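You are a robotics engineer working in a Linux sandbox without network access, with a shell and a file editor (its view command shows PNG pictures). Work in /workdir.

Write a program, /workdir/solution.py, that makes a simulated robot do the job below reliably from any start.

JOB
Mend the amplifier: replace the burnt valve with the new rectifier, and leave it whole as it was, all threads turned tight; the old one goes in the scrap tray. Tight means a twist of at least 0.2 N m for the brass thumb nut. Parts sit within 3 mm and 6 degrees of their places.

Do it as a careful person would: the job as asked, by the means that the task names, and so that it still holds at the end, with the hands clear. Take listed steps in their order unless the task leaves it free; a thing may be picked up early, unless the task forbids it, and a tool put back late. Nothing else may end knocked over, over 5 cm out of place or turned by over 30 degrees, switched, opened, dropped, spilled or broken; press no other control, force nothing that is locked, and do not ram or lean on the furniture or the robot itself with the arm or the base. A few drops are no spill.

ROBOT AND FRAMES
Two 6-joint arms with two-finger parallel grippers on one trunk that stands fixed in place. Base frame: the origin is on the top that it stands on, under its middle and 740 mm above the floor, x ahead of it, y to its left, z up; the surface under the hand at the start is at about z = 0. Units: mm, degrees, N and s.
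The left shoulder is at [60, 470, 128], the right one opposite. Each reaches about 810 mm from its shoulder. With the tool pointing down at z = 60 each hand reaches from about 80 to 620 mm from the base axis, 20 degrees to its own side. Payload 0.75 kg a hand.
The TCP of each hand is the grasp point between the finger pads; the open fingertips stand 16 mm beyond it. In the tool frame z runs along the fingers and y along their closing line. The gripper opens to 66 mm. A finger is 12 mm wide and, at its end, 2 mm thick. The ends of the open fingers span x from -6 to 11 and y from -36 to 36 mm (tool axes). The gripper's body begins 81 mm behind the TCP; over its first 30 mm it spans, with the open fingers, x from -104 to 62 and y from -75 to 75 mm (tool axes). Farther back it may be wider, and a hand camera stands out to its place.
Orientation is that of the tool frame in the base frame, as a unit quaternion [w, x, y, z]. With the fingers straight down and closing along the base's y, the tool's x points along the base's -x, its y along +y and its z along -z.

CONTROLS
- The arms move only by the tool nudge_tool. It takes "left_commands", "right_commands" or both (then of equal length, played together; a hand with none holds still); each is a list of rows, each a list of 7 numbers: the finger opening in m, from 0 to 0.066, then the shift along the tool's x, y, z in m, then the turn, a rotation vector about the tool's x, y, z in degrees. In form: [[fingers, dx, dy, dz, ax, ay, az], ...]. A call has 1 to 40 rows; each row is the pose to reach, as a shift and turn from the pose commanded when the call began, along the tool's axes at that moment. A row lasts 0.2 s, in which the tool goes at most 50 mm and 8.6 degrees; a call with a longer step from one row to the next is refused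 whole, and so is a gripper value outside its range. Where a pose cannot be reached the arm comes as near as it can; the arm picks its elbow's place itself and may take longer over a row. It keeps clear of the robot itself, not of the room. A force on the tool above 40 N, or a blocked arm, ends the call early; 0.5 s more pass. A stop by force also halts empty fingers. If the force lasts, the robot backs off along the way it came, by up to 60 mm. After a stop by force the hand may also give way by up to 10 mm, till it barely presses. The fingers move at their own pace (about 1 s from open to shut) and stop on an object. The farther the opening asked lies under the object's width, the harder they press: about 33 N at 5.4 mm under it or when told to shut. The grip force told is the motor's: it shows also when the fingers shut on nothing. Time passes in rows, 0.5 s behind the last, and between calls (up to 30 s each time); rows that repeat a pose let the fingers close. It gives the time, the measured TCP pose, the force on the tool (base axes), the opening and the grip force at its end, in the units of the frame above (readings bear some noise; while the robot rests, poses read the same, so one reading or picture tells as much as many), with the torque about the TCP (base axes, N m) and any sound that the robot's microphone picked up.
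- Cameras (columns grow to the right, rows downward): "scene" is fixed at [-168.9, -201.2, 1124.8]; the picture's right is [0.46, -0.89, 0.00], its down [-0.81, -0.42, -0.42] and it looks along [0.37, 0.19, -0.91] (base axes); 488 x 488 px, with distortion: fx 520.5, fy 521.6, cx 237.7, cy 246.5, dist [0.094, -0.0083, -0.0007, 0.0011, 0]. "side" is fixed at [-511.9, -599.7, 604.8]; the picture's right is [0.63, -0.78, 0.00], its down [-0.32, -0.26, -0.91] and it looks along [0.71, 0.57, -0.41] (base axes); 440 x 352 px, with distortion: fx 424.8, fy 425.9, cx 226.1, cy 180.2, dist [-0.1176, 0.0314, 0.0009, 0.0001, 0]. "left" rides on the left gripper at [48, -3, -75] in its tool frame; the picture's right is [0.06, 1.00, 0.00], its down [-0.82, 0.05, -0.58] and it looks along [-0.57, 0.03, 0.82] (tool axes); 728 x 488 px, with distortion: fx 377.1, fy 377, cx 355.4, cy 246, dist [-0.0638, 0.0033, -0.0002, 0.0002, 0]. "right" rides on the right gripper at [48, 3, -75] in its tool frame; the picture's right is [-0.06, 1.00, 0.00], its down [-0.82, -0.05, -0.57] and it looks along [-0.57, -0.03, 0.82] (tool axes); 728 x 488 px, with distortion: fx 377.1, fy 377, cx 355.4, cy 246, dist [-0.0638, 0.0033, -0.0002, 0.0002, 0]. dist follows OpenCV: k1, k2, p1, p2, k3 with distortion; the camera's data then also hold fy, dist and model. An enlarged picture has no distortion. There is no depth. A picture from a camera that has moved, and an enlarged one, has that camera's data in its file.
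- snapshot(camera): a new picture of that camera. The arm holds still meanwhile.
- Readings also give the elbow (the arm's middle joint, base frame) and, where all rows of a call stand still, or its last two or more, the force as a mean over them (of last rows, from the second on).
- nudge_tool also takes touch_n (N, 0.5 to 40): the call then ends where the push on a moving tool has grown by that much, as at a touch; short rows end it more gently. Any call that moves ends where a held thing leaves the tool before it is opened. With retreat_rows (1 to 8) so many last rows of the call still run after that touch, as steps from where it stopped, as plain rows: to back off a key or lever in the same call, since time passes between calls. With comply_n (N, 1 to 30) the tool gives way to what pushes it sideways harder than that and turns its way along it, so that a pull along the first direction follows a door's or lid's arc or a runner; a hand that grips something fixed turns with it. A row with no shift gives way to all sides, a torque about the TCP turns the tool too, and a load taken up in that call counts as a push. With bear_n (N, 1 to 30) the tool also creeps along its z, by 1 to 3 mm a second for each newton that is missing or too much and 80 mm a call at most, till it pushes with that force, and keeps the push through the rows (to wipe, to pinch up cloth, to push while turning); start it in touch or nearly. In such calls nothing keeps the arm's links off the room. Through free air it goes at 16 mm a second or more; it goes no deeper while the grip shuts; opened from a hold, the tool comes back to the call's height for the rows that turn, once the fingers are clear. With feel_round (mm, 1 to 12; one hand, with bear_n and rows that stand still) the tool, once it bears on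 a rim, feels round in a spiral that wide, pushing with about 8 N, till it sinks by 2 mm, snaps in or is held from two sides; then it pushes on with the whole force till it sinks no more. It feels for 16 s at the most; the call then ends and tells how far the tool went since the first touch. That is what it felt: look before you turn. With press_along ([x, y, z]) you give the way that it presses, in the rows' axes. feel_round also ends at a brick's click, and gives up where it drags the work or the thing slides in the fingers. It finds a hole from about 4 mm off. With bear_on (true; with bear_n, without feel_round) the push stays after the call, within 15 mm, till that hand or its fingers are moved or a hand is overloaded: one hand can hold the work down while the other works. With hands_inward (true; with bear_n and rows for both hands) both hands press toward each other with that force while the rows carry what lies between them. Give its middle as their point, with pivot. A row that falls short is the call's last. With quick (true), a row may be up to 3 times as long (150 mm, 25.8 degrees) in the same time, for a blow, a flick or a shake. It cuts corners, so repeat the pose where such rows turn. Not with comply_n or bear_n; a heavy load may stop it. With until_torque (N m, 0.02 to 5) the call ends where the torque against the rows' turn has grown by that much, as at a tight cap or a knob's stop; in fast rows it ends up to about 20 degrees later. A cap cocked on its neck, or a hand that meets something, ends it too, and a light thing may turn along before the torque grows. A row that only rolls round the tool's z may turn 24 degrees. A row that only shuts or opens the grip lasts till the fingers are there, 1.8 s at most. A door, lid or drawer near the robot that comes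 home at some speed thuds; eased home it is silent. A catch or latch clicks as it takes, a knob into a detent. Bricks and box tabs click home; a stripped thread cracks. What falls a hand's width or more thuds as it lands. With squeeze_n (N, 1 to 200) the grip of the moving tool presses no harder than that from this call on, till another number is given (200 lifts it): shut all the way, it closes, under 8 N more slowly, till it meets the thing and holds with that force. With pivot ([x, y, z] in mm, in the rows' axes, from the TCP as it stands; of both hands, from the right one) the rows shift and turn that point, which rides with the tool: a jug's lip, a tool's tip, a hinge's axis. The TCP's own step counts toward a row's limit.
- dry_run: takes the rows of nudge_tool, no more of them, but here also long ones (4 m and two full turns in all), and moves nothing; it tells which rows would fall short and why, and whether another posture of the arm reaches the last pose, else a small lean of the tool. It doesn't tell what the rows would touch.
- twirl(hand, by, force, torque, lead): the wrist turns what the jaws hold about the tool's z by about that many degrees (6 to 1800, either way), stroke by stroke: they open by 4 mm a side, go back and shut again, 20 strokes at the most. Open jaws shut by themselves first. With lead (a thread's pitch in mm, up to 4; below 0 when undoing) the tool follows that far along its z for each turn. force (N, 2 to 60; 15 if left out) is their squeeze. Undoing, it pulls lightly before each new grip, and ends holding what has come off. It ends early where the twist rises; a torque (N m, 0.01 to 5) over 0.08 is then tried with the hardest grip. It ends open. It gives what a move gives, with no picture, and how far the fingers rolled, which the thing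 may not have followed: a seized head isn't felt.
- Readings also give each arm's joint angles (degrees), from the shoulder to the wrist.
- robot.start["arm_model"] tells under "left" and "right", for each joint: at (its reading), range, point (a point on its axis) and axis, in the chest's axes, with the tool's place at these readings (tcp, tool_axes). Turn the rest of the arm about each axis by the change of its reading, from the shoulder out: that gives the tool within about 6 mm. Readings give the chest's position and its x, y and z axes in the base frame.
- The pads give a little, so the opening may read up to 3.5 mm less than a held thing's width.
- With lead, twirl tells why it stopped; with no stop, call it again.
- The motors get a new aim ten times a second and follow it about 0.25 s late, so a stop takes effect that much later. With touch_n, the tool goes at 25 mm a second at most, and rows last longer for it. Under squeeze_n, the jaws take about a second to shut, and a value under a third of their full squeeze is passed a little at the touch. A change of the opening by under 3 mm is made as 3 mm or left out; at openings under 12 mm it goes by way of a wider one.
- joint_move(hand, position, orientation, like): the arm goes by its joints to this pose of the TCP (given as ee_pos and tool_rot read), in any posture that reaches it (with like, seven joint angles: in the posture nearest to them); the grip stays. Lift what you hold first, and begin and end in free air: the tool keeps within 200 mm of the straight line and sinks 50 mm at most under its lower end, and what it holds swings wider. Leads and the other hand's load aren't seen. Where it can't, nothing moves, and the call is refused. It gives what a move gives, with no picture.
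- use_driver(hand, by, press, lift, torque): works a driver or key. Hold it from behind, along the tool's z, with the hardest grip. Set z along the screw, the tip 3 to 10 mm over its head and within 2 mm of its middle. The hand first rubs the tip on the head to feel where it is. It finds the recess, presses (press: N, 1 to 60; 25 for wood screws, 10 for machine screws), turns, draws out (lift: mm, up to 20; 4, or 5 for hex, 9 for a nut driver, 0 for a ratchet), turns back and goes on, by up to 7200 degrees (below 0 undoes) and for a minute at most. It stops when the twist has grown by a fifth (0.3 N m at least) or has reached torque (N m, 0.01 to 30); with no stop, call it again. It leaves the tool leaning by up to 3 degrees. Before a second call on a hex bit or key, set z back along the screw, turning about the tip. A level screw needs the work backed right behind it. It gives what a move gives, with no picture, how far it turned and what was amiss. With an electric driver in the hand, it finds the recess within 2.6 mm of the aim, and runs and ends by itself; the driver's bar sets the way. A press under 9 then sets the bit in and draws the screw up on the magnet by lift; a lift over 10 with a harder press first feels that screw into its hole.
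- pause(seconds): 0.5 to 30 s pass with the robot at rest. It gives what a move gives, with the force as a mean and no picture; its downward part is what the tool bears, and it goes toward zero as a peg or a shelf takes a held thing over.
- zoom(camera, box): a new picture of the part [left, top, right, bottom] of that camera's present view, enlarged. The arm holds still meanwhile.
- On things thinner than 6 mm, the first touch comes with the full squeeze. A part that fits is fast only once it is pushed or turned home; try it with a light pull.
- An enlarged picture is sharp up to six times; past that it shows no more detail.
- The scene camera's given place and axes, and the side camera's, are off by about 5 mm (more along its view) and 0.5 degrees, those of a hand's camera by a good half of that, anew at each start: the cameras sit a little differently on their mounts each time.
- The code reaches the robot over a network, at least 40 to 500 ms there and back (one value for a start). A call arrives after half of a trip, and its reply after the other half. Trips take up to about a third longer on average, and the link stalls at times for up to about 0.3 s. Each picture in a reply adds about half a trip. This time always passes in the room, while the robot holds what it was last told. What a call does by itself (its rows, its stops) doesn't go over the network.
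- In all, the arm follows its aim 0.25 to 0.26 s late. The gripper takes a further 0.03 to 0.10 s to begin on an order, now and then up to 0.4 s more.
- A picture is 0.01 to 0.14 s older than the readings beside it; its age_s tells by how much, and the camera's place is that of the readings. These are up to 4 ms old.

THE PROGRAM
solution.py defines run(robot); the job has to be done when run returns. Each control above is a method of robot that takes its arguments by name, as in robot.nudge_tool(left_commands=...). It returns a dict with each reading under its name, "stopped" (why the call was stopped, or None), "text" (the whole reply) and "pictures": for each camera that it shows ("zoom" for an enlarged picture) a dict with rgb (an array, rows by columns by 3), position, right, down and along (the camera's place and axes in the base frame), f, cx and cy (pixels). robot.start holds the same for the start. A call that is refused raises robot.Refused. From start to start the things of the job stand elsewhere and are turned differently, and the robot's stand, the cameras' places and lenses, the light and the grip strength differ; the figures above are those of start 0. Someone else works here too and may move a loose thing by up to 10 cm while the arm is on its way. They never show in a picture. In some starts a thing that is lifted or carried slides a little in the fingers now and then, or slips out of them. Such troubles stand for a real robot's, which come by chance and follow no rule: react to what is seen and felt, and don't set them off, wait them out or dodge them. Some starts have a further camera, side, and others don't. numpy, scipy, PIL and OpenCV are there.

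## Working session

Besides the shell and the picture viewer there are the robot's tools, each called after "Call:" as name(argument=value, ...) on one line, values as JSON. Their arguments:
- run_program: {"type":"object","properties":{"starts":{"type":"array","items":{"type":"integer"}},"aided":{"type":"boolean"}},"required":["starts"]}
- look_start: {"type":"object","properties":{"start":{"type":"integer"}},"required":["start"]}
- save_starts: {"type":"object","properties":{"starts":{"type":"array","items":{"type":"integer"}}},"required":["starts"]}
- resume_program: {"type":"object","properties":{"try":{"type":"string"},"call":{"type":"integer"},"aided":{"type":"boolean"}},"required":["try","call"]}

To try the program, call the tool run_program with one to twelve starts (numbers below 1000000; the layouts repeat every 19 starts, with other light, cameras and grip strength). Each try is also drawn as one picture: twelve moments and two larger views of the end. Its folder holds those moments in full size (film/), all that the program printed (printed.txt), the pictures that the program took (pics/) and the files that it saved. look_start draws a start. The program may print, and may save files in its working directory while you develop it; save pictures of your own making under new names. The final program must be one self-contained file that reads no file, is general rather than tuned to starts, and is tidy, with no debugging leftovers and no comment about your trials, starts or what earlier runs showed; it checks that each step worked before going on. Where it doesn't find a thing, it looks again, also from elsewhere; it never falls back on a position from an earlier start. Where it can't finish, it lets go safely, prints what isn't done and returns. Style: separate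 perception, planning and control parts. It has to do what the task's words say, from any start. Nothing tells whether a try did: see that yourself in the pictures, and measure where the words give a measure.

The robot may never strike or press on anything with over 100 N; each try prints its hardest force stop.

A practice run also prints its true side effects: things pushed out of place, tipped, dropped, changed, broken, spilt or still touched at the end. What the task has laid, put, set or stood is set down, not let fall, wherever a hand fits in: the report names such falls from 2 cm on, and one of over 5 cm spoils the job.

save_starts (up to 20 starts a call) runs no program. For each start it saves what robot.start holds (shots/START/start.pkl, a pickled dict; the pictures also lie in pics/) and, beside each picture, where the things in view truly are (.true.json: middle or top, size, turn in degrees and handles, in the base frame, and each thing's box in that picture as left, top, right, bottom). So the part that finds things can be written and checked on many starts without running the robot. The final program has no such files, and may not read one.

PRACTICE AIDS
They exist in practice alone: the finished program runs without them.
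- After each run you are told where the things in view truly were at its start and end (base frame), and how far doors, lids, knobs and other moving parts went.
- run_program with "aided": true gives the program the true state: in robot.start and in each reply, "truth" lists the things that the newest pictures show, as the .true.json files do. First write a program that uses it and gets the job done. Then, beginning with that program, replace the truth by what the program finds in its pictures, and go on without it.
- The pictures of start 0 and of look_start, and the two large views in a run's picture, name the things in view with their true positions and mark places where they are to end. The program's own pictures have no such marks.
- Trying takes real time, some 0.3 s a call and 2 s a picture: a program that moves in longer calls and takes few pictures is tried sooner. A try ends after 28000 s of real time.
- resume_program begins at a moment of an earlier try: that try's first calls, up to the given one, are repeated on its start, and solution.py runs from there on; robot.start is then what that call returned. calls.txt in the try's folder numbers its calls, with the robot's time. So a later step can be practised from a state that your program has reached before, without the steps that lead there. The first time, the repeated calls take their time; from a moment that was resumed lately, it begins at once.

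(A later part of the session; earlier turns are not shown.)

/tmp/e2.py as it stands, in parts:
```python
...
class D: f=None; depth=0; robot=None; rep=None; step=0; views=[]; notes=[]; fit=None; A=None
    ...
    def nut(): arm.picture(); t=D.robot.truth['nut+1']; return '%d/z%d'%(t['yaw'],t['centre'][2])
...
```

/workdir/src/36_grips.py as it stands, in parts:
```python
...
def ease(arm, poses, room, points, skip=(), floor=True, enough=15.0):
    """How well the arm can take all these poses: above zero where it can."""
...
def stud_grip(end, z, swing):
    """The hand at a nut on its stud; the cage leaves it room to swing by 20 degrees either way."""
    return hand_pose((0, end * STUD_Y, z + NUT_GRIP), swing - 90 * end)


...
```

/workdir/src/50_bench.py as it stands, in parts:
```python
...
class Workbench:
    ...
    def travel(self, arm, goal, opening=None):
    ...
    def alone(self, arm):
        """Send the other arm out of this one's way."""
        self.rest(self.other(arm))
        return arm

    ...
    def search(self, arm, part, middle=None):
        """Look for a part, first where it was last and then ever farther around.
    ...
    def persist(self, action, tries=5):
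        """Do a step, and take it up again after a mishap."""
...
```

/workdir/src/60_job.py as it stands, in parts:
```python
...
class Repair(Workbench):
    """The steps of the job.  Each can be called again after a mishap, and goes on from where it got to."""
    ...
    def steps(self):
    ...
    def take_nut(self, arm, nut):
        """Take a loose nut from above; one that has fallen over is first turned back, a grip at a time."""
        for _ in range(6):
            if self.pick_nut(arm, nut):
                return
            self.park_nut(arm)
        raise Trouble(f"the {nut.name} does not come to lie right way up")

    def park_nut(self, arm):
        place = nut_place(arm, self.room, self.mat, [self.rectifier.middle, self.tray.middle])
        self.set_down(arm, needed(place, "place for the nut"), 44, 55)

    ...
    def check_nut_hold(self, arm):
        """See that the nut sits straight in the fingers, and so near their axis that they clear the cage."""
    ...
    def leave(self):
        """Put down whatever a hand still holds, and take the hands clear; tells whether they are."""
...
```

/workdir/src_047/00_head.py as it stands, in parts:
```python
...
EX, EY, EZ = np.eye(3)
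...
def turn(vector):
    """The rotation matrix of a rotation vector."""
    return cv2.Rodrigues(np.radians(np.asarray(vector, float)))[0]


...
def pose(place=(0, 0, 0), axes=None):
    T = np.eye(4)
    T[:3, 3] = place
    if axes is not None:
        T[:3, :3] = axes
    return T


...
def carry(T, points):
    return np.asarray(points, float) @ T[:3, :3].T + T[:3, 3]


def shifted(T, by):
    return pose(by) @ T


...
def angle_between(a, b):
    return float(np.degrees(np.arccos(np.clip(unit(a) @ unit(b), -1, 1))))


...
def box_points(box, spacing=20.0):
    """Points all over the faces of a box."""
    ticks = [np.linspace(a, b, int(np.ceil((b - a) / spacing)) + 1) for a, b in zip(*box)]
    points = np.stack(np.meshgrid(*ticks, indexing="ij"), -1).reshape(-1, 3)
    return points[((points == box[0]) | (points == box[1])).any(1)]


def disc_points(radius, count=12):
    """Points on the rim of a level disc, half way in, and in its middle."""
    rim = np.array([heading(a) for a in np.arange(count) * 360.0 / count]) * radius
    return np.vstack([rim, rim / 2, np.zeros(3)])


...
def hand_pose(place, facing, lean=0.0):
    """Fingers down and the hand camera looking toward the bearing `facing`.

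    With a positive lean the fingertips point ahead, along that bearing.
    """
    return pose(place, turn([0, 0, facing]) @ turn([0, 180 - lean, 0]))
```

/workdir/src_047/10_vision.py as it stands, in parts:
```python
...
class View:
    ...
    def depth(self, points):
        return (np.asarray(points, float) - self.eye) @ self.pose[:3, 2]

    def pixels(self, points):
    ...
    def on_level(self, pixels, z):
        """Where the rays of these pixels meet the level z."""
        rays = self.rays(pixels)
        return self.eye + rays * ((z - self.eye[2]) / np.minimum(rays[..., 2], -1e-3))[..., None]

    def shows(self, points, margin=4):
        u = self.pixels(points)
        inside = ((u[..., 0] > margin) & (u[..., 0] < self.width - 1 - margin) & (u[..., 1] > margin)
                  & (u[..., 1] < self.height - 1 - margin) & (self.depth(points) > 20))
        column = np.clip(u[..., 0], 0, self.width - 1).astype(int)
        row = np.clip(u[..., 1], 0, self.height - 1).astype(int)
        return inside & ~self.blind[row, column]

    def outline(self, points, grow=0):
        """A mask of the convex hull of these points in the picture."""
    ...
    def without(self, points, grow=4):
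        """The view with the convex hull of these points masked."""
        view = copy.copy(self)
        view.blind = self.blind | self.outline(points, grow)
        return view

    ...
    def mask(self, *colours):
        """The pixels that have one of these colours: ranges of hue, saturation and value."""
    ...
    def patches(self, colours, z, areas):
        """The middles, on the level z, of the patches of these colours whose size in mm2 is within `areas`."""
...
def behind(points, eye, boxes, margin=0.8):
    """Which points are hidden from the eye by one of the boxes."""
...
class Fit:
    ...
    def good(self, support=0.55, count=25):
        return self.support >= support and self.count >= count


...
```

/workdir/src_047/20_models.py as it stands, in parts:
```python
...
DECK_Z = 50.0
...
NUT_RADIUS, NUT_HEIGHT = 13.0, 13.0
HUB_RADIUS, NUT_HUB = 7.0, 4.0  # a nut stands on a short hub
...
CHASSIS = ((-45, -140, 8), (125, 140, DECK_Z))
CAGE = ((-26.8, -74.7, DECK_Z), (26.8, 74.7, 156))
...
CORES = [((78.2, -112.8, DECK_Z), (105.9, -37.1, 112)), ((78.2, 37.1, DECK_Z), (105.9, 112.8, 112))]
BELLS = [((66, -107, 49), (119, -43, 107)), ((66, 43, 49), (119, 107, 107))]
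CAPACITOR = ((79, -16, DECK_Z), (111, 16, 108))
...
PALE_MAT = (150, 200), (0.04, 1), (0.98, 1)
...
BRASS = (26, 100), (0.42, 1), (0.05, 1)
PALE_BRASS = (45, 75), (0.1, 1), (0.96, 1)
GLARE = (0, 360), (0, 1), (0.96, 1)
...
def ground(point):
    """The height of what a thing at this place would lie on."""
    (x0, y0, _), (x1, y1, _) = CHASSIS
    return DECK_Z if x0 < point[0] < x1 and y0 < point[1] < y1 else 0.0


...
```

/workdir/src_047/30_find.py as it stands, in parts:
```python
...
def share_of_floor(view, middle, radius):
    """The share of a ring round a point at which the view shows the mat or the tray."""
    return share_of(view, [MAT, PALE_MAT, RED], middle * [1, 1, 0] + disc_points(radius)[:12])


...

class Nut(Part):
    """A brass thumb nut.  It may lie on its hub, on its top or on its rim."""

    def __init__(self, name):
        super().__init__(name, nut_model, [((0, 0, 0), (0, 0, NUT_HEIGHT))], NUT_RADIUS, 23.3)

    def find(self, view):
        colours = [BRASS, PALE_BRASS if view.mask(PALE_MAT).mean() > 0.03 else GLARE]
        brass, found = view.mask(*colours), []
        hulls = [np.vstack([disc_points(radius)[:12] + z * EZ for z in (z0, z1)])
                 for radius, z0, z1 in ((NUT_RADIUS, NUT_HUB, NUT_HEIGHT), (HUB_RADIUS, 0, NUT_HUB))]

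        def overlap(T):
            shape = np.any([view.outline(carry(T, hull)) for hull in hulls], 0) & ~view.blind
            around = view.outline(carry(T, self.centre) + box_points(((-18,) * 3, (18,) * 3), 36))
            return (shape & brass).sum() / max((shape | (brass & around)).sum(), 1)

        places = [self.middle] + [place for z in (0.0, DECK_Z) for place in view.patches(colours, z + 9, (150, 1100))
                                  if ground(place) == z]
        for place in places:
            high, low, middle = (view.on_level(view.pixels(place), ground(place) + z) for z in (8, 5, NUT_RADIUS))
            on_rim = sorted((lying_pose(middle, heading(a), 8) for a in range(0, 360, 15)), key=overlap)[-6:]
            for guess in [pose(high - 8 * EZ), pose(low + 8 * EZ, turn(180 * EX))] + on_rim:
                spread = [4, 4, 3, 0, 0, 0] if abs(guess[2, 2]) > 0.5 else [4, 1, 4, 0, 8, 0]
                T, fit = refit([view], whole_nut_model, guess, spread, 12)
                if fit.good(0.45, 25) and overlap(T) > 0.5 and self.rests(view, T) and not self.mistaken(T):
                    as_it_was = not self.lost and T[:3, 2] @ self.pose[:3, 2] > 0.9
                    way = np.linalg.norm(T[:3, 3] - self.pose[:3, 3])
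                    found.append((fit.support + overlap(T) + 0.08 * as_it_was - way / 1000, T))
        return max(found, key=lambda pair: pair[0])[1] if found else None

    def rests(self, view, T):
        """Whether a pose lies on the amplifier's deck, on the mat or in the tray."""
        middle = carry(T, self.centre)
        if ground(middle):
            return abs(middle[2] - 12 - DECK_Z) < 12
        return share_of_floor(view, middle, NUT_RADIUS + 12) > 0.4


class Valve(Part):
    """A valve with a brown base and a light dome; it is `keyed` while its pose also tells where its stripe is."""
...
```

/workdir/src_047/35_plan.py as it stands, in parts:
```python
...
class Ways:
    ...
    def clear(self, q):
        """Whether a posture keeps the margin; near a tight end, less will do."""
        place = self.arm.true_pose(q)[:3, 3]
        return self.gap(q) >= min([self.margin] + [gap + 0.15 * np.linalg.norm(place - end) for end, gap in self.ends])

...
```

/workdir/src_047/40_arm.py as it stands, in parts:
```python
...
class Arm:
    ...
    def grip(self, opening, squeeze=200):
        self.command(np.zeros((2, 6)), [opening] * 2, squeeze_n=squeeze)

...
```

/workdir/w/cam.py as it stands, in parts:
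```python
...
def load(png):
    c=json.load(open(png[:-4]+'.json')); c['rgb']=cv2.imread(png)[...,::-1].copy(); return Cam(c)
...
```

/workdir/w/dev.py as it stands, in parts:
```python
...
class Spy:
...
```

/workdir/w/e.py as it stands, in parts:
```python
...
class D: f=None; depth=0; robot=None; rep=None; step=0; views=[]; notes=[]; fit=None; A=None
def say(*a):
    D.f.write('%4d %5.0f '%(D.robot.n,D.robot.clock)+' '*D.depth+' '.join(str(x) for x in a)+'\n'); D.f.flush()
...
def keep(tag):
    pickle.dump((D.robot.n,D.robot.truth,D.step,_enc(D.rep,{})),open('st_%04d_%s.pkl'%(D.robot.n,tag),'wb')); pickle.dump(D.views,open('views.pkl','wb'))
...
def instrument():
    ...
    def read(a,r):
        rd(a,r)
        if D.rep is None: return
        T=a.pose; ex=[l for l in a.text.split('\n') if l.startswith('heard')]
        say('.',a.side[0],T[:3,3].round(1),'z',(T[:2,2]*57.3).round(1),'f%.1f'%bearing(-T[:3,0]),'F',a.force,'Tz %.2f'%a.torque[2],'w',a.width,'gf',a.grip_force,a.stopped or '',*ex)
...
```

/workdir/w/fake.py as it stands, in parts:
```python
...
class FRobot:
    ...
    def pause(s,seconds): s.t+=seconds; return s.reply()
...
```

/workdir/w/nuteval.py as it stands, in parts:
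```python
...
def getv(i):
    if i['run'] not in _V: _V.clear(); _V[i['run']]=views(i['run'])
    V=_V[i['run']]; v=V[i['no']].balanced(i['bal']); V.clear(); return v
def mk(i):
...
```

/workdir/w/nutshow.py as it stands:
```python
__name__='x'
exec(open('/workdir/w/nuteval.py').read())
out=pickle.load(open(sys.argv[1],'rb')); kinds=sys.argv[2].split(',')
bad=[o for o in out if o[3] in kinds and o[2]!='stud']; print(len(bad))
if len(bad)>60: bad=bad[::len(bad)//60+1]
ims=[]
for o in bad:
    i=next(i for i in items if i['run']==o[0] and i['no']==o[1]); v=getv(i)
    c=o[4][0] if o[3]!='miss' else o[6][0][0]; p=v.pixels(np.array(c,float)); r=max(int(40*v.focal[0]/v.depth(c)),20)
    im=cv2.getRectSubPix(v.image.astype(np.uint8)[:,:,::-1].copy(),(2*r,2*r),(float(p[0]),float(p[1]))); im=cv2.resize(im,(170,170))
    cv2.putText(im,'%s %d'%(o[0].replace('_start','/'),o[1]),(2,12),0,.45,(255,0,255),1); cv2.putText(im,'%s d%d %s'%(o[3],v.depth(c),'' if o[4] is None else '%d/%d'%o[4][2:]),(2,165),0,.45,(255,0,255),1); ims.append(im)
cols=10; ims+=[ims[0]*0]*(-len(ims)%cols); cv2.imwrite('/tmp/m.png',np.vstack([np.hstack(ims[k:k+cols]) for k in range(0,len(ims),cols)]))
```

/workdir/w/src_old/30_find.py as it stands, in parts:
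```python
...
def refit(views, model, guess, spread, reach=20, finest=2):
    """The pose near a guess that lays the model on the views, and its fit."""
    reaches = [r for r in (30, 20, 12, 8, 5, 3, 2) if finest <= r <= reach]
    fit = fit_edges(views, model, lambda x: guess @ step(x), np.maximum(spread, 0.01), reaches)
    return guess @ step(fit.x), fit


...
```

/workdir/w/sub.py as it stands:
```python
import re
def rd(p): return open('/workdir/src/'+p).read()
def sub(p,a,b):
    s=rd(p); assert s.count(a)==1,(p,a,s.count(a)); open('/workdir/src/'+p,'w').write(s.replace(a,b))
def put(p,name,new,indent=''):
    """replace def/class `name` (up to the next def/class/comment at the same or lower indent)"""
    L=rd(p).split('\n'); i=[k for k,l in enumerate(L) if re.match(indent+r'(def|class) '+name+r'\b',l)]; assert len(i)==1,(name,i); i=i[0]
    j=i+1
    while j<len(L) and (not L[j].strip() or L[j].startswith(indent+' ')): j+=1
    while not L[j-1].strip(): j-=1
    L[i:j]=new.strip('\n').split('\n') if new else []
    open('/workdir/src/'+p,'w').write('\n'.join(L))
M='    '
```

View /tmp/m.png

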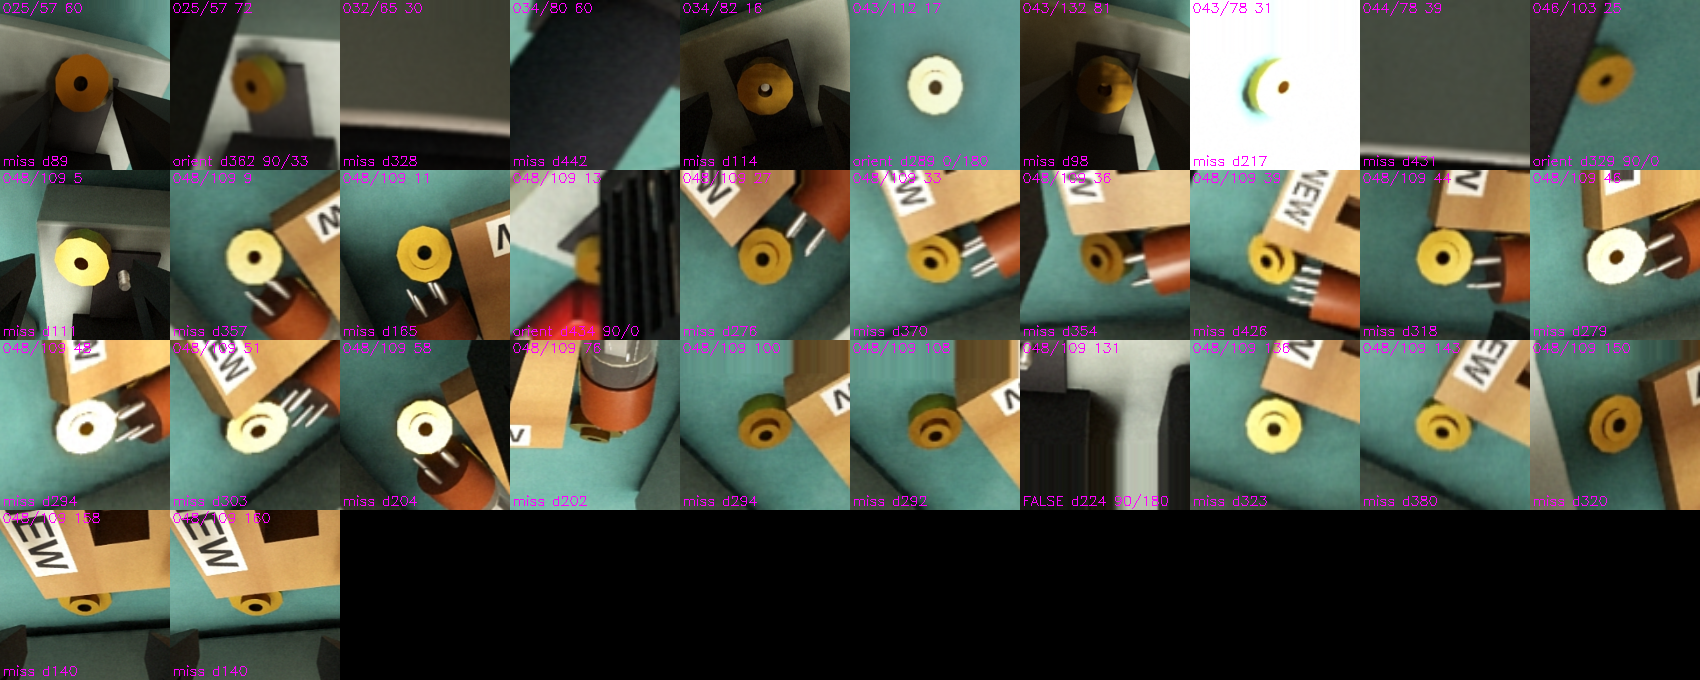

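```bash
cd /workdir; cat > /tmp/ed.py <<'E'
exec(open('/workdir/w/sub.py').read())
put('30_find.py','Nut','''class Nut(Part):
    """A brass thumb nut.  It may lie on its hub, on its top or on its rim, or lean on something."""

    def __init__(self, name):
        super().__init__(name, nut_model, [((0, 0, 0), (0, 0, NUT_HEIGHT))], NUT_RADIUS, 23.3)
        self.hulls = [np.vstack([disc_points(radius)[:12] + z * EZ for z in ends])
                      for radius, ends in ((NUT_RADIUS, (NUT_HUB, NUT_HEIGHT)), (HUB_RADIUS, (0, NUT_HUB)))]

    def find(self, view):
        plain, found = self.without_lookalikes(view), []
        shine = PALE_BRASS if view.mask(PALE_MAT).mean() > 0.03 else GLARE
        brass = plain.mask(BRASS, shine)

        def overlap(T):
            whole = np.any([view.outline(carry(T, hull)) for hull in self.hulls], 0)
            around = view.outline(carry(T, self.centre) + box_points(((-18,) * 3, (18,) * 3), 36))
            either = (whole & ~plain.blind) | (brass & around)
            return (whole & brass).sum() / max(either.sum(), 0.7 * whole.sum(), 1)

        for place in self.likely_places(plain, shine):
            for guess, spread, doubt in self.guesses(view, place, overlap):
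                T, fit = refit([view], whole_nut_model, guess, spread, 12)
                if fit.good(0.45, 25) and overlap(T) > 0.5 and self.rests(view, T):
                    as_it_was = not self.lost and T[:3, 2] @ self.pose[:3, 2] > 0.9
                    way = np.linalg.norm(T[:3, 3] - self.pose[:3, 3])
                    found.append((fit.support + overlap(T) + 0.08 * as_it_was - doubt - way / 1000, T))
                    self.dbg.append((found[-1][0], fit.support, fit.count, overlap(T), doubt, T))
        return max(found, key=lambda pair: pair[0])[1] if found else None

    dbg = []

    def without_lookalikes(self, view):
        for other in self.lookalikes:
            if other.pose is not None and view.depth(carry(other.pose, other.points)).min() > 20:
                view = view.without(carry(other.pose, other.points))
        return view

    def likely_places(self, view, shine):
        """Where the nut was, and where a patch has its colour and size."""
        places = [self.middle] if view.shows(self.middle) else []
        for colour, z in itertools.product((BRASS, LIT_BRASS), (0.0, DECK_Z)):
            places += [place for place in view.patches([colour, shine], z + 9, (150, 1100)) if ground(place) == z
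                       and all(np.linalg.norm((place - other)[:2]) > 2.5 for other in places)]
        return places

    @staticmethod
    def guesses(view, place, overlap):
        """Poses of a nut that shows at a place, each with its freedom and a doubt."""
        high, low, middle = (view.on_level(view.pixels(place), ground(place) + z) for z in (8, 5, NUT_RADIUS))
        for T in (pose(high - 8 * EZ), pose(low + 8 * EZ, turn(180 * EX))):
            yield T, [4, 4, 3, 0, 0, 0], 0.0
            leaning = [shifted(T @ pose(8 * EZ, turn(25 * heading(a))) @ pose(-8 * EZ), 3 * EZ) for a in range(0, 360, 45)]
            for T in sorted(leaning, key=overlap)[-2:]:
                yield T, [4, 4, 3, 10, 10, 0], 0.15
        for T in sorted((lying_pose(middle, heading(a), 8) for a in range(0, 360, 15)), key=overlap)[-6:]:
            yield T, [4, 1, 4, 0, 8, 0], 0.0

    def rests(self, view, T):
        """Whether a pose lies in plain sight on the amplifier's deck, on the mat or in the tray."""
        middle = carry(T, self.centre)
        if behind(middle[None], view.eye, [CHASSIS, CAGE, CAPACITOR] + CORES + BELLS)[0]:
            return False
        if ground(middle):
            return abs(middle[2] - 12 - DECK_Z) < 12
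        return share_of_floor(view, middle, NUT_RADIUS + 12) > 0.3
''')
sub('20_models.py','''PALE_BRASS =''','''LIT_BRASS = (26, 100), (0.42, 1), (0.25, 1)
PALE_BRASS =''')
E
python3 /tmp/ed.py; OMP_NUM_THREADS=1 timeout 570 python3 w/nuteval.py /tmp/n1.pkl
```

```text
odd {'ok+': 105, 'orient': 17, 'ok-': 50, 'miss': 15}
up {'ok+': 131, 'ok-': 80, 'orient': 3, 'miss': 6}
stud {'miss': 7, 'ok+': 47, 'ok-': 3, 'FALSE': 2, 'orient': 1}
none {'ok+': 18, 'ok-': 59, 'orient': 2, 'miss': 1}
cpu 1.8656846984716629 7.158894169999996
```

```bash
cd /workdir; OMP_NUM_THREADS=1 python3 w/nutshow.py /tmp/n1.pkl miss,FALSE,orient; python3 - <<'E'
import pickle
o0={(o[0],o[1]):o for o in pickle.load(open('/tmp/n0.pkl','rb'))}
import numpy as np
for f in ('/tmp/n0.pkl','/tmp/n1.pkl'):
    out=pickle.load(open(f,'rb'))
    e=[(o[4][1],o[4][2]) for o in out if o[2]=='up' and o[3]=='ok+' and o[4][3]<5]
    print(np.percentile([x[0] for x in e],[50,90,99]),sum(x[1]>3 for x in e),len(e))
print([(o[0],o[1],o[4]) for o in out if o[3]=='FALSE'])
E
```

```text
44
[1.7   3.5   7.113] 0 130
[1.8  6.3  9.64] 0 131
[('045_start78', 2, (array([-30., 247.,   8.]), np.float64(147.4), 21, 0)), ('045_start78', 3, (array([-26., 243.,  13.]), np.float64(141.8), 90, 0))]
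```

View /tmp/m.png

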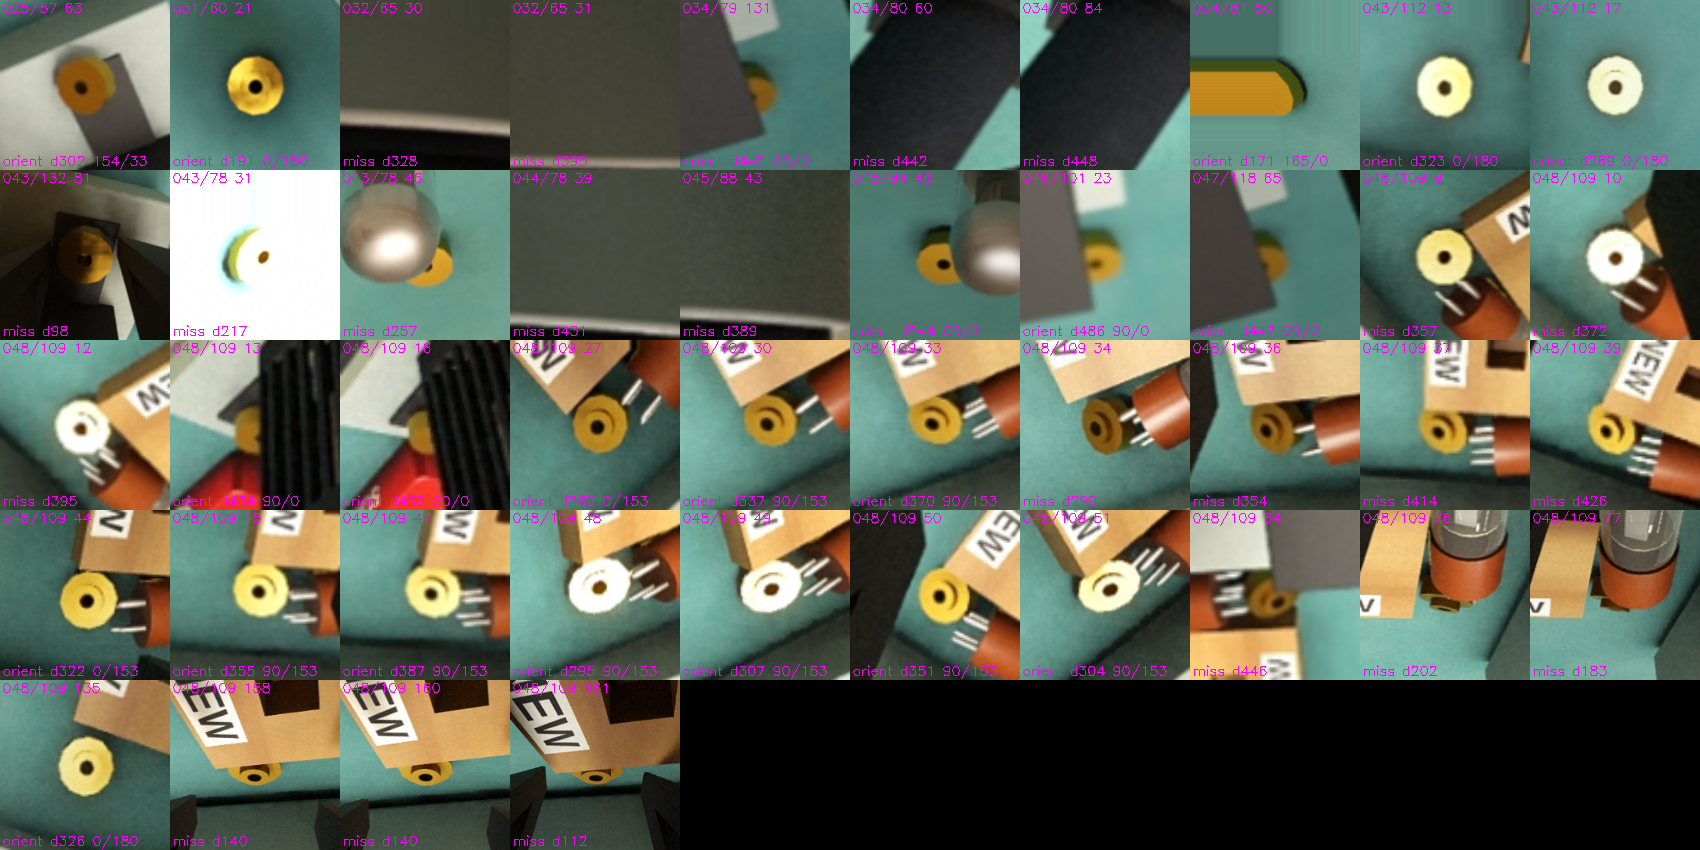

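```bash
cd /workdir; cat > /tmp/b.py <<'E'
import pickle,sys,numpy as np
a={(o[0],o[1]):o for o in pickle.load(open('/tmp/n0.pkl','rb'))}; b={(o[0],o[1]):o for o in pickle.load(open(sys.argv[1],'rb'))}
for k,o in b.items():
    p=a[k]; d=min([v[2] for v in o[6]],default=999)
    if d<230 and o[2]!='stud' and (o[3]!='ok+' or p[3]!='ok+' or o[4][1]>3.5 or abs(o[4][2]-o[4][3])>12): print(k,d,p[3],p[4] and p[4][1:],'->',o[3],o[4] and o[4][1:])
    elif o[3]==p[3]=='ok+' and o[4][1]>p[4][1]+2: print('worse',k,d,p[4],o[4])
E
python3 /tmp/b.py /tmp/n1.pkl | sed 's/np.float64//g; s/array//g'
```

```text
('025_start57', 60) 90 miss None -> ok+ ((2.5), 30, 33)
worse ('025_start62', 53) 999 (([ -73., -187.,    6.]), (1.8), 0, 0) (([ -72., -191.,    4.]), (5.8), 0, 0)
worse ('025_start63', 128) 328 (([-14., 261.,  13.]), (1.2), 90, 90) (([-11., 262.,  13.]), (3.5), 90, 90)
('031_start60', 21) 189 orient ((3.1), 0, 180) -> orient ((3.1), 0, 180)
worse ('032_start60', 30) 999 (([-26., 211.,   6.]), (1.4), 0, 0) (([-28., 209.,   5.]), (4.7), 0, 0)
worse ('032_start60', 63) 999 (([ -48., -213.,    6.]), (2.2), 0, 0) (([ -47., -217.,    4.]), (7.0), 0, 0)
worse ('032_start65', 22) 396 (([-197.,  111.,    6.]), (2.4), 0, 0) (([-196.,  115.,    4.]), (6.1), 0, 0)
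('032_start68', 28) 168 ok+ ((3.9), 0, 0) -> ok+ ((3.9), 0, 0)
worse ('034_start75', 31) 329 (([-179.,  111.,    6.]), (2.8), 0, 0) (([-185.,  109.,    4.]), (9.5), 0, 0)
worse ('034_start76', 38) 346 (([ 76., 314.,   5.]), (3.4), 0, 0) (([ 78., 315.,   3.]), (6.5), 0, 0)
worse ('034_start79', 102) 999 (([ -50., -213.,    6.]), (1.7), 0, 0) (([ -49., -218.,    3.]), (7.7), 0, 0)
('034_start82', 16) 115 miss None -> ok+ ((1.4), 0, 0)
worse ('034_start82', 43) 301 (([-22., 215.,   5.]), (3.9), 0, 0) (([-21., 216.,   3.]), (6.1), 0, 0)
('043_start132', 81) 99 miss None -> miss None
worse ('043_start144', 73) 281 (([-127.,  139.,    5.]), (2.0), 0, 0) (([-127.,  141.,    4.]), (4.3), 0, 0)
worse ('043_start154', 24) 391 (([-177.,  166.,    6.]), (4.4), 0, 0) (([-176.,  171.,    3.]), (9.7), 0, 0)
('043_start78', 31) 218 miss None -> miss None
worse ('043_start79', 34) 254 (([-25., 211.,   6.]), (2.7), 0, 0) (([-27., 209.,   5.]), (5.7), 0, 0)
worse ('043_start79', 36) 252 (([-25., 211.,   6.]), (2.5), 0, 0) (([-26., 209.,   5.]), (5.3), 0, 0)
worse ('043_start79', 51) 325 (([ -48., -213.,    6.]), (1.7), 0, 0) (([ -44., -221.,    4.]), (10.8), 0, 0)
worse ('044_start112', 54) 999 (([-177.,  239.,    6.]), (0.7), 0, 0) (([-175.,  247.,    3.]), (9.1), 0, 0)
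worse ('045_start90', 54) 999 (([-73., 191.,   6.]), (1.5), 0, 0) (([-72., 194.,   4.]), (5.1), 0, 0)
worse ('046_start100', 76) 999 (([ -74., -193.,    6.]), (3.2), 0, 0) (([ -73., -197.,    4.]), (8.2), 0, 0)
worse ('046_start102', 76) 449 (([ -74., -191.,    6.]), (3.7), 0, 0) (([ -73., -195.,    4.]), (8.3), 0, 0)
worse ('046_start84', 55) 388 (([-199.,  114.,    6.]), (3.3), 0, 0) (([-198.,  118.,    4.]), (7.4), 0, 0)
worse ('046_start84', 56) 379 (([-199.,  116.,    6.]), (5.0), 0, 0) (([-198.,  119.,    4.]), (9.1), 0, 0)
worse ('047_start108', 27) 422 (([-123.,  135.,    6.]), (1.6), 0, 0) (([-121.,  140.,    3.]), (6.1), 0, 0)
('047_start109', 16) 162 ok+ ((2.7), 0, 16) -> ok+ ((2.7), 0, 16)
('047_start109', 17) 164 ok+ ((2.8), 0, 16) -> ok+ ((2.8), 0, 16)
('047_start109', 18) 165 ok+ ((2.7), 0, 16) -> ok+ ((2.7), 0, 16)
('048_start109', 1) 154 miss None -> ok+ ((1.5), 16, 16)
('048_start109', 5) 112 miss None -> ok+ ((1.1), 16, 16)
('048_start109', 8) 207 miss None -> ok+ ((4.3), 180, 153)
('048_start109', 11) 165 miss None -> ok+ ((0.6), 153, 153)
('048_start109', 43) 143 miss None -> ok+ ((1.1), 153, 153)
('048_start109', 58) 205 miss None -> ok+ ((4.2), 180, 153)
('048_start109', 76) 202 miss None -> miss None
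('048_start109', 77) 184 miss None -> miss None
('048_start109', 131) 211 FALSE ((125.7), 90, 180) -> ok+ ((2.4), 180, 180)
('048_start109', 158) 141 miss None -> miss None
('048_start109', 159) 163 miss None -> ok+ ((0.8), 180, 180)
('048_start109', 160) 141 miss None -> miss None
('048_start109', 161) 112 miss None -> miss None
```

```bash
cd /workdir; cat > /tmp/ed.py <<'E'
exec(open('/workdir/w/sub.py').read())
sub('30_find.py','''            yield T, [4, 4, 3, 0, 0, 0], 0.0
            leaning = [shifted(T @ pose(8 * EZ, turn(25 * heading(a))) @ pose(-8 * EZ), 3 * EZ) for a in range(0, 360, 45)]
            for T in sorted(leaning, key=overlap)[-2:]:
''','''            yield flat, [4, 4, 3 if ground(place) else 1.2, 0, 0, 0], 0.0
            leaning = [flat @ pose(8 * EZ, turn(25 * heading(a))) @ pose(-8 * EZ) for a in range(0, 360, 45)]
            for T in sorted((shifted(T, 3 * EZ) for T in leaning), key=overlap)[-2:]:
''')
sub('30_find.py','''        for T in (pose(high - 8 * EZ), pose(low''','''        for flat in (pose(high - 8 * EZ), pose(low''')
E
python3 /tmp/ed.py; cat > /tmp/a.py <<'E'
__name__='x'
exec(open('/workdir/w/nuteval.py').read())
k=0
for i in items:
    cs=[(c,t) for c,t in i['nuts'] if c[2]<20 and (t>140 or (t<5 and i['no']%17==0))]
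    if not cs: continue
    try: v=getv(i)
    except ValueError: continue
    c,t=cs[0]
    if not (v.shows(c+disc_points(12)).all() and v.depth(c)<215): continue
    R,n=mk(i); n.lost=False; n.pose=pose(c-6.5*EZ) if t>140 else pose(c+6.5*EZ,turn(180*EX)); Nut.dbg.clear(); T=n.find(v)
    up=max([d for d in Nut.dbg if d[5][2,2]>.5],key=lambda d:d[0],default=[0]*4); dn=max([d for d in Nut.dbg if d[5][2,2]<-.5],key=lambda d:d[0],default=[0]*4)
    print(i['run'],i['no'],'d%d off%d'%(v.depth(c),angle_between(v.eye-c,EZ)),'true',t,'got',None if T is None else round(angle_between(T[:3,2],EZ)),'up',np.round(up[:4],2),'down',np.round(dn[:4],2))
    k+=1
    if k>60: break
E
OMP_NUM_THREADS=1 timeout 570 python3 /tmp/a.py
```

```text
025_start59 34 d179 off68 true 0 got 0 up [ 1.81  0.93 92.    0.9 ] down [ 1.63  0.67 84.    0.89]
031_start60 16 d140 off65 true 180 got 180 up [ 1.67  0.73 69.    0.86] down [  1.87   0.98 121.     0.9 ]
031_start60 21 d188 off3 true 180 got 0 up [ 2.02  1.   60.    0.94] down [ 1.82  0.89 71.    0.94]
031_start60 23 d150 off65 true 180 got 180 up [ 1.7   0.77 74.    0.85] down [  1.85   0.97 121.     0.89]
032_start65 34 d173 off19 true 0 got 0 up [ 1.8   0.93 66.    0.88] down [ 1.4   0.59 47.    0.88]
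032_start68 34 d176 off12 true 0 got 0 up [ 1.9   1.   62.    0.92] down [ 1.47  0.51 43.    0.88]
032_start70 34 d173 off12 true 0 got 0 up [ 1.91  1.   62.    0.92] down [ 1.54  0.57 48.    0.89]
032_start73 85 d140 off19 true 0 got 0 up [ 1.91  1.   70.    0.92] down [ 1.46  0.65 52.    0.88]
034_start67 34 d119 off40 true 0 got 0 up [ 1.91  0.97 75.    0.95] down [ 1.3   0.46 53.    0.77]
034_start81 85 d109 off22 true 0 got 0 up [ 1.9   0.97 72.    0.94] down [ 1.51  0.5  51.    0.93]
043_start144 76 d134 off61 true 180 got 180 up [ 1.65  0.7  66.    0.87] down [  1.82   0.93 116.     0.9 ]
043_start144 77 d108 off68 true 180 got 180 up [ 1.58  0.64 63.    0.87] down [  1.84   0.93 115.     0.93]
045_start94 102 d113 off23 true 0 got 0 up [ 1.86  0.96 71.    0.91] down [0 0 0 0]
047_start111 102 d108 off24 true 0 got 0 up [ 1.82  0.92 69.    0.91] down [ 1.37  0.55 45.    0.89]
047_start118 85 d109 off23 true 0 got 0 up [ 1.86  0.96 71.    0.91] down [ 1.28  0.48 39.    0.87]
047_start97 85 d141 off18 true 0 got 0 up [ 1.89  1.   69.    0.9 ] down [ 1.47  0.64 51.    0.9 ]
048_start109 8 d206 off39 true 153 got 20 up [ 0.99  0.53 49.    0.53] down [ 0.97  0.46 53.    0.51]
048_start109 11 d165 off17 true 153 got 29 up [ 1.66  0.89 55.    0.93] down [ 1.66  0.89 73.    0.93]
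048_start109 29 d201 off40 true 153 got 0 up [ 1.33  0.79 68.    0.76] down [ 0.92  0.46 57.    0.77]
048_start109 43 d143 off27 true 153 got 153 up [ 1.39  0.47 36.    0.85] down [ 1.61  0.9  74.    0.87]
048_start109 58 d204 off39 true 153 got 0 up [ 1.06  0.47 37.    0.51] down [ 1.01  0.5  53.    0.52]
048_start109 76 d202 off55 true 153 got None up [0 0 0 0] down [0 0 0 0]
048_start109 77 d183 off60 true 153 got None up [0 0 0 0] down [0 0 0 0]
048_start109 85 d184 off77 true 180 got 180 up [ 1.55  0.72 68.    0.75] down [ 1.78  0.95 97.    0.85]
048_start109 86 d180 off36 true 180 got 180 up [ 1.65  0.66 55.    0.91] down [  1.86   0.94 107.     0.93]
048_start109 131 d210 off38 true 180 got 180 up [ 1.37  0.51 42.    0.78] down [ 1.6   0.71 82.    0.9 ]
048_start109 157 d160 off16 true 180 got 180 up [ 1.67  0.67 45.    0.92] down [ 1.8   0.92 84.    0.89]
048_start109 158 d140 off56 true 180 got None up [0 0 0 0] down [0 0 0 0]
048_start109 159 d163 off29 true 180 got 180 up [ 1.45  0.57 45.    0.8 ] down [ 1.59  0.78 86.    0.82]
048_start109 160 d140 off55 true 180 got None up [0 0 0 0] down [0 0 0 0]
048_start109 161 d112 off61 true 180 got None up [0 0 0 0] down [0 0 0 0]
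```

```bash
cd /workdir; cat > /tmp/ed.py <<'E'
exec(open('/workdir/w/sub.py').read())
sub('30_find.py','''                    self.dbg.append((found[-1][0], fit.support, fit.count, overlap(T), doubt, T))
''','')
sub('30_find.py','''    dbg = []

''','')
E
python3 /tmp/ed.py; awk 'length>120' src/*; cat w/build.py; sed -n '/    def grip/,/    def relax/p;/    def follow/,/    def move/p' src/40_arm.py
cp w/e.py w/drop.py; cat >> w/drop.py <<'E'
def run(robot):
    D.robot=robot=Spy(robot); D.f=open('log.txt','w'); instrument()
    D.rep=rep=Repair(robot)
    D.A=np.r_[np.array(robot.truth['amplifier chassis']['centre'][:2])-[40,0],0]
    rng=np.random.default_rng(int(abs(robot.start['right_ee_pos'][0])*10))
    try:
        for D.step,(name,act) in enumerate(rep.steps()[:4]): rep.persist(act)
        for arm in (rep.right,rep.left):
            nut=rep.nuts[arm.end]; rep.alone(arm)
            def fetch():
                if arm.load is not None: rep.park_nut(arm)
                if nut.lost: rep.search(arm,nut)
                rep.take_nut(arm,nut)
            rep.persist(fetch)
            for k in range(4):
                for _ in range(20):
                    p=np.array([rng.uniform(-50,25),arm.end*rng.uniform(108,175),rng.uniform(90,125)])
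                    goal=hand_pose(p,-90*arm.end+rng.uniform(-20,20),rng.uniform(0,25))
                    if ease(arm,[goal],rep.room,arm.outline(40))>.5: break
                rep.travel(arm,goal); nut.pose=arm.pose@arm.held; nut.lost=True; arm.load=None; arm.grip(36); robot.pause(seconds=2)
                n0=robot.n; say('#### DROP',arm.side,p.round()); keep('drop')
                try: rep.persist(fetch); rep.travel(arm,stud_grip(arm.end,88,15)); rep.check_nut_hold(arm); t=robot.truth['nut%+d'%arm.end]; print('drop',arm.side,p.round(),'ok',robot.n-n0,'calls, tilt',t['tilt'])
                except Trouble as t:
                    print('drop',arm.side,p.round(),'FAILED',t,np.array(robot.truth['nut%+d'%arm.end]['centre'])-D.A,robot.truth['nut%+d'%arm.end]['tilt'])
                    if arm.load is None: break
            if arm.load is not None: rep.persist(lambda: rep.park_nut(arm))
        rep.leave()
    except Exception:
        say(traceback.format_exc()); print(traceback.format_exc()[-700:])
    finally:
        print('calls',robot.n,'pics',robot.pics,'clock',robot.clock); keep('end')
E
python3 w/build.py w/drop.py
```

```text
import sys,glob,base64,zlib,pickle
src=''.join(open(f).read() for f in sorted(glob.glob('/workdir/src/*.py')))
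if len(sys.argv)>1:
    src+=open('/workdir/w/dev.py').read()
    if len(sys.argv)>2: src+='\nSTATE=%r\n'%base64.b64encode(zlib.compress(open(sys.argv[2],'rb').read()))
    src+=open(sys.argv[1]).read()
open('/workdir/solution.py','w').write(src.rstrip()+'\n')
import ast; ast.parse(src)
    def follow(self, path, opening=None):
        """Run along a path of joint angles."""
        for first in range(0, len(path), 18):
            aims, meant = self.lead(path[first:first + 18])
            self.send(aims, opening)
            lag = self.aim - self.q
            self.aim = self.q + np.where(abs(lag - meant) < PLAY, 0.5 * (lag + meant), meant)

    def move(self, *goals, pace=15.0, swing=7.0, opening=None):
    def grip(self, opening, squeeze=200):
        self.command(np.zeros((2, 6)), [opening] * 2, squeeze_n=squeeze)

    def roll(self, rows, **options):
        """Turn about the fingers' axis; each row is an opening and an angle, clockwise from above."""
        self.command([(0, 0, 0, 0, 0, angle) for _, angle in rows], [opening for opening, _ in rows], **options)
```

Call:
run_program(starts=[100,101,103,105], aided=true)

```text
start 100: the program ran to its end; ended at 1403 s after 756 calls; force stops 0; side effects: none; picture: runs/049_start100/film.png
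truly, at the start (base frame, mm): valve cage middle [165.0, 60.0, 103.0], turned -90.0 degrees; output valve middle [165.0, 106.0, 99.0], turned -90.0 degrees; output valve middle [165.0, 14.0, 99.0], turned -90.0 degrees; rectifier middle [313.0, 274.0, 14.0], turned 163.0 degrees; brass thumb nut middle [165.0, 172.0, 60.0], turned -90.0 degrees; brass thumb nut middle [165.0, -52.0, 60.0], turned -90.0 degrees; burnt valve middle [165.0, 60.0, 99.0], turned -90.0 degrees; amp scrap top [265.0, -220.0, 4.0], turned -90.0 degrees; amplifier chassis middle [205.0, 60.0, 56.0], turned -90.0 degrees; leaflet middle [477.0, 305.0, 133.0], turned -89.0 degrees; valve stand middle [235.0, 290.0, 9.0], turned -90.0 degrees; scrap tray middle [265.0, -220.0, 15.0], turned -90.0 degrees
truly, at the end (base frame, mm): valve cage middle [165.0, 61.0, 103.0], turned -91.0 degrees; output valve middle [165.0, 106.0, 99.0], turned -90.0 degrees; output valve middle [165.0, 14.0, 99.0], turned -90.0 degrees; rectifier middle [313.0, 274.0, 14.0], turned 163.0 degrees; brass thumb nut middle [142.0, 274.0, 7.0], turned 23.0 degrees; brass thumb nut middle [88.0, -126.0, 7.0], turned 67.0 degrees; burnt valve middle [165.0, 60.0, 99.0], turned -90.0 degrees; amp scrap top [264.0, -221.0, 4.0], turned -90.0 degrees; valve stand middle [235.0, 290.0, 9.0], turned -90.0 degrees; leaflet middle [477.0, 305.0, 133.0], turned -89.0 degrees; scrap tray middle [264.0, -221.0, 15.0], turned -90.0 degrees; valve socket carton middle [515.0, -400.0, 40.0], turned -94.0 degrees
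170: the right thumb nut does not stay where it was seen @fetch>take_nut>pick_nut>approach
191: the right thumb nut does not stay where it was seen @fetch>take_nut>pick_nut>approach
215: the right thumb nut does not stay where it was seen @fetch>take_nut>pick_nut>approach
drop right [  -4. -167.  100.] ok 152 calls, tilt 0
drop right [ -15. -116.  118.] ok 37 calls, tilt 1
385: the right thumb nut has slipped out of the fingers @fetch>take_nut>pick_nut>move>follow>send>command
drop right [ -48. -138.  101.] ok 58 calls, tilt 1
446: the right thumb nut has slipped out of the fingers @fetch>take_nut>pick_nut>move>follow>send>command
drop right [  -3. -131.   92.] ok 60 calls, tilt 1
drop left [-28. 162. 122.] ok 40 calls, tilt 1
drop left [  5. 129. 121.] ok 44 calls, tilt 0
617: the left thumb nut has slipped out of the fingers @fetch>take_nut>pick_nut>move>follow>send>command
drop left [ 12. 152.  92.] ok 89 calls, tilt 1
drop left [-17. 143. 108.] ok 65 calls, tilt 0
calls 756 pics 156 clock 1403.0

start 101: the program ran to its end; ended at 1140 s after 470 calls; force stops 0; side effects: none; picture: runs/049_start101/film.png
truly, at the start (base frame, mm): valve cage middle [165.0, 60.0, 103.0], turned -90.0 degrees; output valve middle [165.0, 106.0, 99.0], turned -90.0 degrees; output valve middle [165.0, 14.0, 99.0], turned -90.0 degrees; rectifier middle [238.0, 391.0, 14.0], turned -158.0 degrees; brass thumb nut middle [165.0, 172.0, 60.0], turned -90.0 degrees; brass thumb nut middle [165.0, -52.0, 60.0], turned -90.0 degrees; burnt valve middle [165.0, 60.0, 99.0], turned -90.0 degrees; amp scrap top [265.0, -220.0, 4.0], turned -90.0 degrees; amplifier chassis middle [205.0, 60.0, 56.0], turned -90.0 degrees; leaflet middle [430.0, 337.0, 133.0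], turned -94.0 degrees; valve stand middle [235.0, 290.0, 9.0], turned -90.0 degrees; scrap tray middle [265.0, -220.0, 15.0], turned -90.0 degrees
truly, at the end (base frame, mm): valve cage middle [165.0, 60.0, 103.0], turned -90.0 degrees; output valve middle [165.0, 106.0, 99.0], turned -90.0 degrees; output valve middle [165.0, 14.0, 99.0], turned -90.0 degrees; rectifier middle [238.0, 391.0, 14.0], turned -158.0 degrees; brass thumb nut middle [140.0, 273.0, 7.0], turned -40.0 degrees; brass thumb nut middle [144.0, -92.0, 12.0], turned 27.0 degrees; burnt valve middle [165.0, 60.0, 99.0], turned -90.0 degrees; amp scrap top [265.0, -220.0, 4.0], turned -90.0 degrees; leaflet middle [430.0, 337.0, 133.0], turned -94.0 degrees; valve stand middle [235.0, 290.0, 9.0], turned -90.0 degrees; scrap tray middle [265.0, -220.0, 15.0], turned -90.0 degrees; valve socket carton middle [515.0, -400.0, 40.0], turned -94.0 degrees
162: found no grip for the nut @fetch>take_nut>pick_nut>approach>needed
168: found no grip for the nut @fetch>take_nut>pick_nut>approach>needed
174: found no grip for the nut @fetch>take_nut>pick_nut>approach>needed
180: found no grip for the nut @fetch>take_nut>pick_nut>approach>needed
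186: found no grip for the nut @fetch>take_nut>pick_nut>approach>needed
drop right [ -27. -164.   90.] FAILED found no grip for the nut [ -21. -152.   12.] 90
drop left [-25. 131.  97.] ok 38 calls, tilt 1
drop left [-12. 126. 100.] ok 54 calls, tilt 0
366: the left thumb nut is nowhere to be seen @fetch>take_nut>pick_nut>approach>search
drop left [-30. 146. 106.] ok 105 calls, tilt 0
drop left [  6. 123.  95.] ok 47 calls, tilt 1
calls 470 pics 108 clock 1139.9

start 103: the program ran to its end; ended at 1069 s after 491 calls; force stops 0; side effects: none; picture: runs/049_start103/film.png
truly, at the start (base frame, mm): valve cage middle [115.0, 60.0, 103.0], turned -90.0 degrees; output valve middle [115.0, 106.0, 99.0], turned -90.0 degrees; output valve middle [115.0, 14.0, 99.0], turned -90.0 degrees; rectifier middle [45.0, 248.0, 14.0], turned 55.0 degrees; brass thumb nut middle [115.0, 172.0, 60.0], turned -90.0 degrees; brass thumb nut middle [115.0, -52.0, 60.0], turned -90.0 degrees; burnt valve middle [115.0, 60.0, 99.0], turned -90.0 degrees; amp scrap top [215.0, -220.0, 4.0], turned -90.0 degrees; amplifier chassis middle [155.0, 60.0, 56.0], turned -90.0 degrees; valve stand middle [185.0, 290.0, 9.0], turned -90.0 degrees; scrap tray middle [215.0, -220.0, 15.0], turned -90.0 degrees; leaflet middle [407.0, 432.0, 133.0], turned -89.0 degrees
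truly, at the end (base frame, mm): valve cage middle [116.0, 61.0, 103.0], turned -90.0 degrees; output valve middle [115.0, 106.0, 99.0], turned -90.0 degrees; output valve middle [115.0, 14.0, 99.0], turned -90.0 degrees; rectifier middle [45.0, 248.0, 14.0], turned 55.0 degrees; brass thumb nut middle [109.0, 224.0, 7.0], turned -13.0 degrees; brass thumb nut middle [90.0, -153.0, 7.0], turned -83.0 degrees; burnt valve middle [115.0, 60.0, 99.0], turned -90.0 degrees; amp scrap top [215.0, -220.0, 4.0], turned -90.0 degrees; leaflet middle [407.0, 432.0, 133.0], turned -89.0 degrees; valve stand middle [185.0, 290.0, 9.0], turned -90.0 degrees; valve socket carton middle [465.0, -400.0, 40.0], turned -94.0 degrees; scrap tray middle [215.0, -220.0, 15.0], turned -90.0 degrees
drop right [  21. -131.  118.] ok 69 calls, tilt 1
drop right [  23. -150.  103.] ok 65 calls, tilt 0
drop right [  23. -152.   93.] ok 48 calls, tilt 0
drop right [  -0. -116.  102.] ok 44 calls, tilt 0
drop left [ -2. 157. 101.] ok 40 calls, tilt 3
462: found no grip for the nut @fetch>take_nut>pick_nut>approach>needed
468: found no grip for the nut @fetch>take_nut>pick_nut>approach>needed
474: found no grip for the nut @fetch>take_nut>pick_nut>approach>needed
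480: found no grip for the nut @fetch>take_nut>pick_nut>approach>needed
486: found no grip for the nut @fetch>take_nut>pick_nut>approach>needed
drop left [-10. 156. 122.] FAILED found no grip for the nut [ -6. 164.   7.] 0
calls 491 pics 90 clock 1068.5

start 105: the program ran to its end; ended at 1359 s after 592 calls; force stops 0; side effects: none; picture: runs/049_start105/film.png
truly, at the start (base frame, mm): valve cage middle [115.0, 60.0, 103.0], turned -90.0 degrees; output valve middle [115.0, 106.0, 99.0], turned -90.0 degrees; output valve middle [115.0, 14.0, 99.0], turned -90.0 degrees; rectifier middle [42.0, 273.0, 14.0], turned 138.0 degrees; brass thumb nut middle [115.0, 172.0, 60.0], turned -90.0 degrees; brass thumb nut middle [115.0, -52.0, 60.0], turned -90.0 degrees; burnt valve middle [115.0, 60.0, 99.0], turned -90.0 degrees; amp scrap top [215.0, -220.0, 4.0], turned -90.0 degrees; amplifier chassis middle [155.0, 60.0, 56.0], turned -90.0 degrees; valve stand middle [185.0, 290.0, 9.0], turned -90.0 degrees; scrap tray middle [215.0, -220.0, 15.0], turned -90.0 degrees; leaflet middle [361.0, 439.0, 133.0], turned -97.0 degrees
truly, at the end (base frame, mm): valve cage middle [115.0, 61.0, 103.0], turned -91.0 degrees; output valve middle [115.0, 106.0, 99.0], turned -90.0 degrees; output valve middle [115.0, 14.0, 99.0], turned -90.0 degrees; rectifier middle [42.0, 273.0, 14.0], turned 138.0 degrees; brass thumb nut middle [-83.0, 171.0, 7.0], turned -112.0 degrees; burnt valve middle [115.0, 60.0, 99.0], turned -90.0 degrees; amp scrap top [215.0, -220.0, 4.0], turned -90.0 degrees; leaflet middle [361.0, 439.0, 133.0], turned -97.0 degrees; valve stand middle [185.0, 290.0, 9.0], turned -90.0 degrees; valve socket carton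 middle [465.0, -400.0, 40.0], turned -94.0 degrees; scrap tray middle [215.0, -220.0, 15.0], turned -90.0 degrees
drop right [ -25. -130.   92.] ok 42 calls, tilt 1
244: the right thumb nut is nowhere to be seen @fetch>search
250: found no grip for the nut @fetch>take_nut>pick_nut>approach>needed
260: found no grip for the nut @fetch>take_nut>pick_nut>approach>needed
299: the right thumb nut is nowhere to be seen @fetch>search
342: the right thumb nut is nowhere to be seen @fetch>search
drop right [ -45. -129.  115.] FAILED the right thumb nut is nowhere to be seen [-56. -81.  10.] 42
drop left [-47. 140. 107.] ok 70 calls, tilt 0
drop left [-44. 160. 113.] ok 15 calls, tilt 1
drop left [-35. 122. 105.] ok 51 calls, tilt 2
drop left [-12. 149.  94.] ok 66 calls, tilt 2
calls 592 pics 134 clock 1358.7
```

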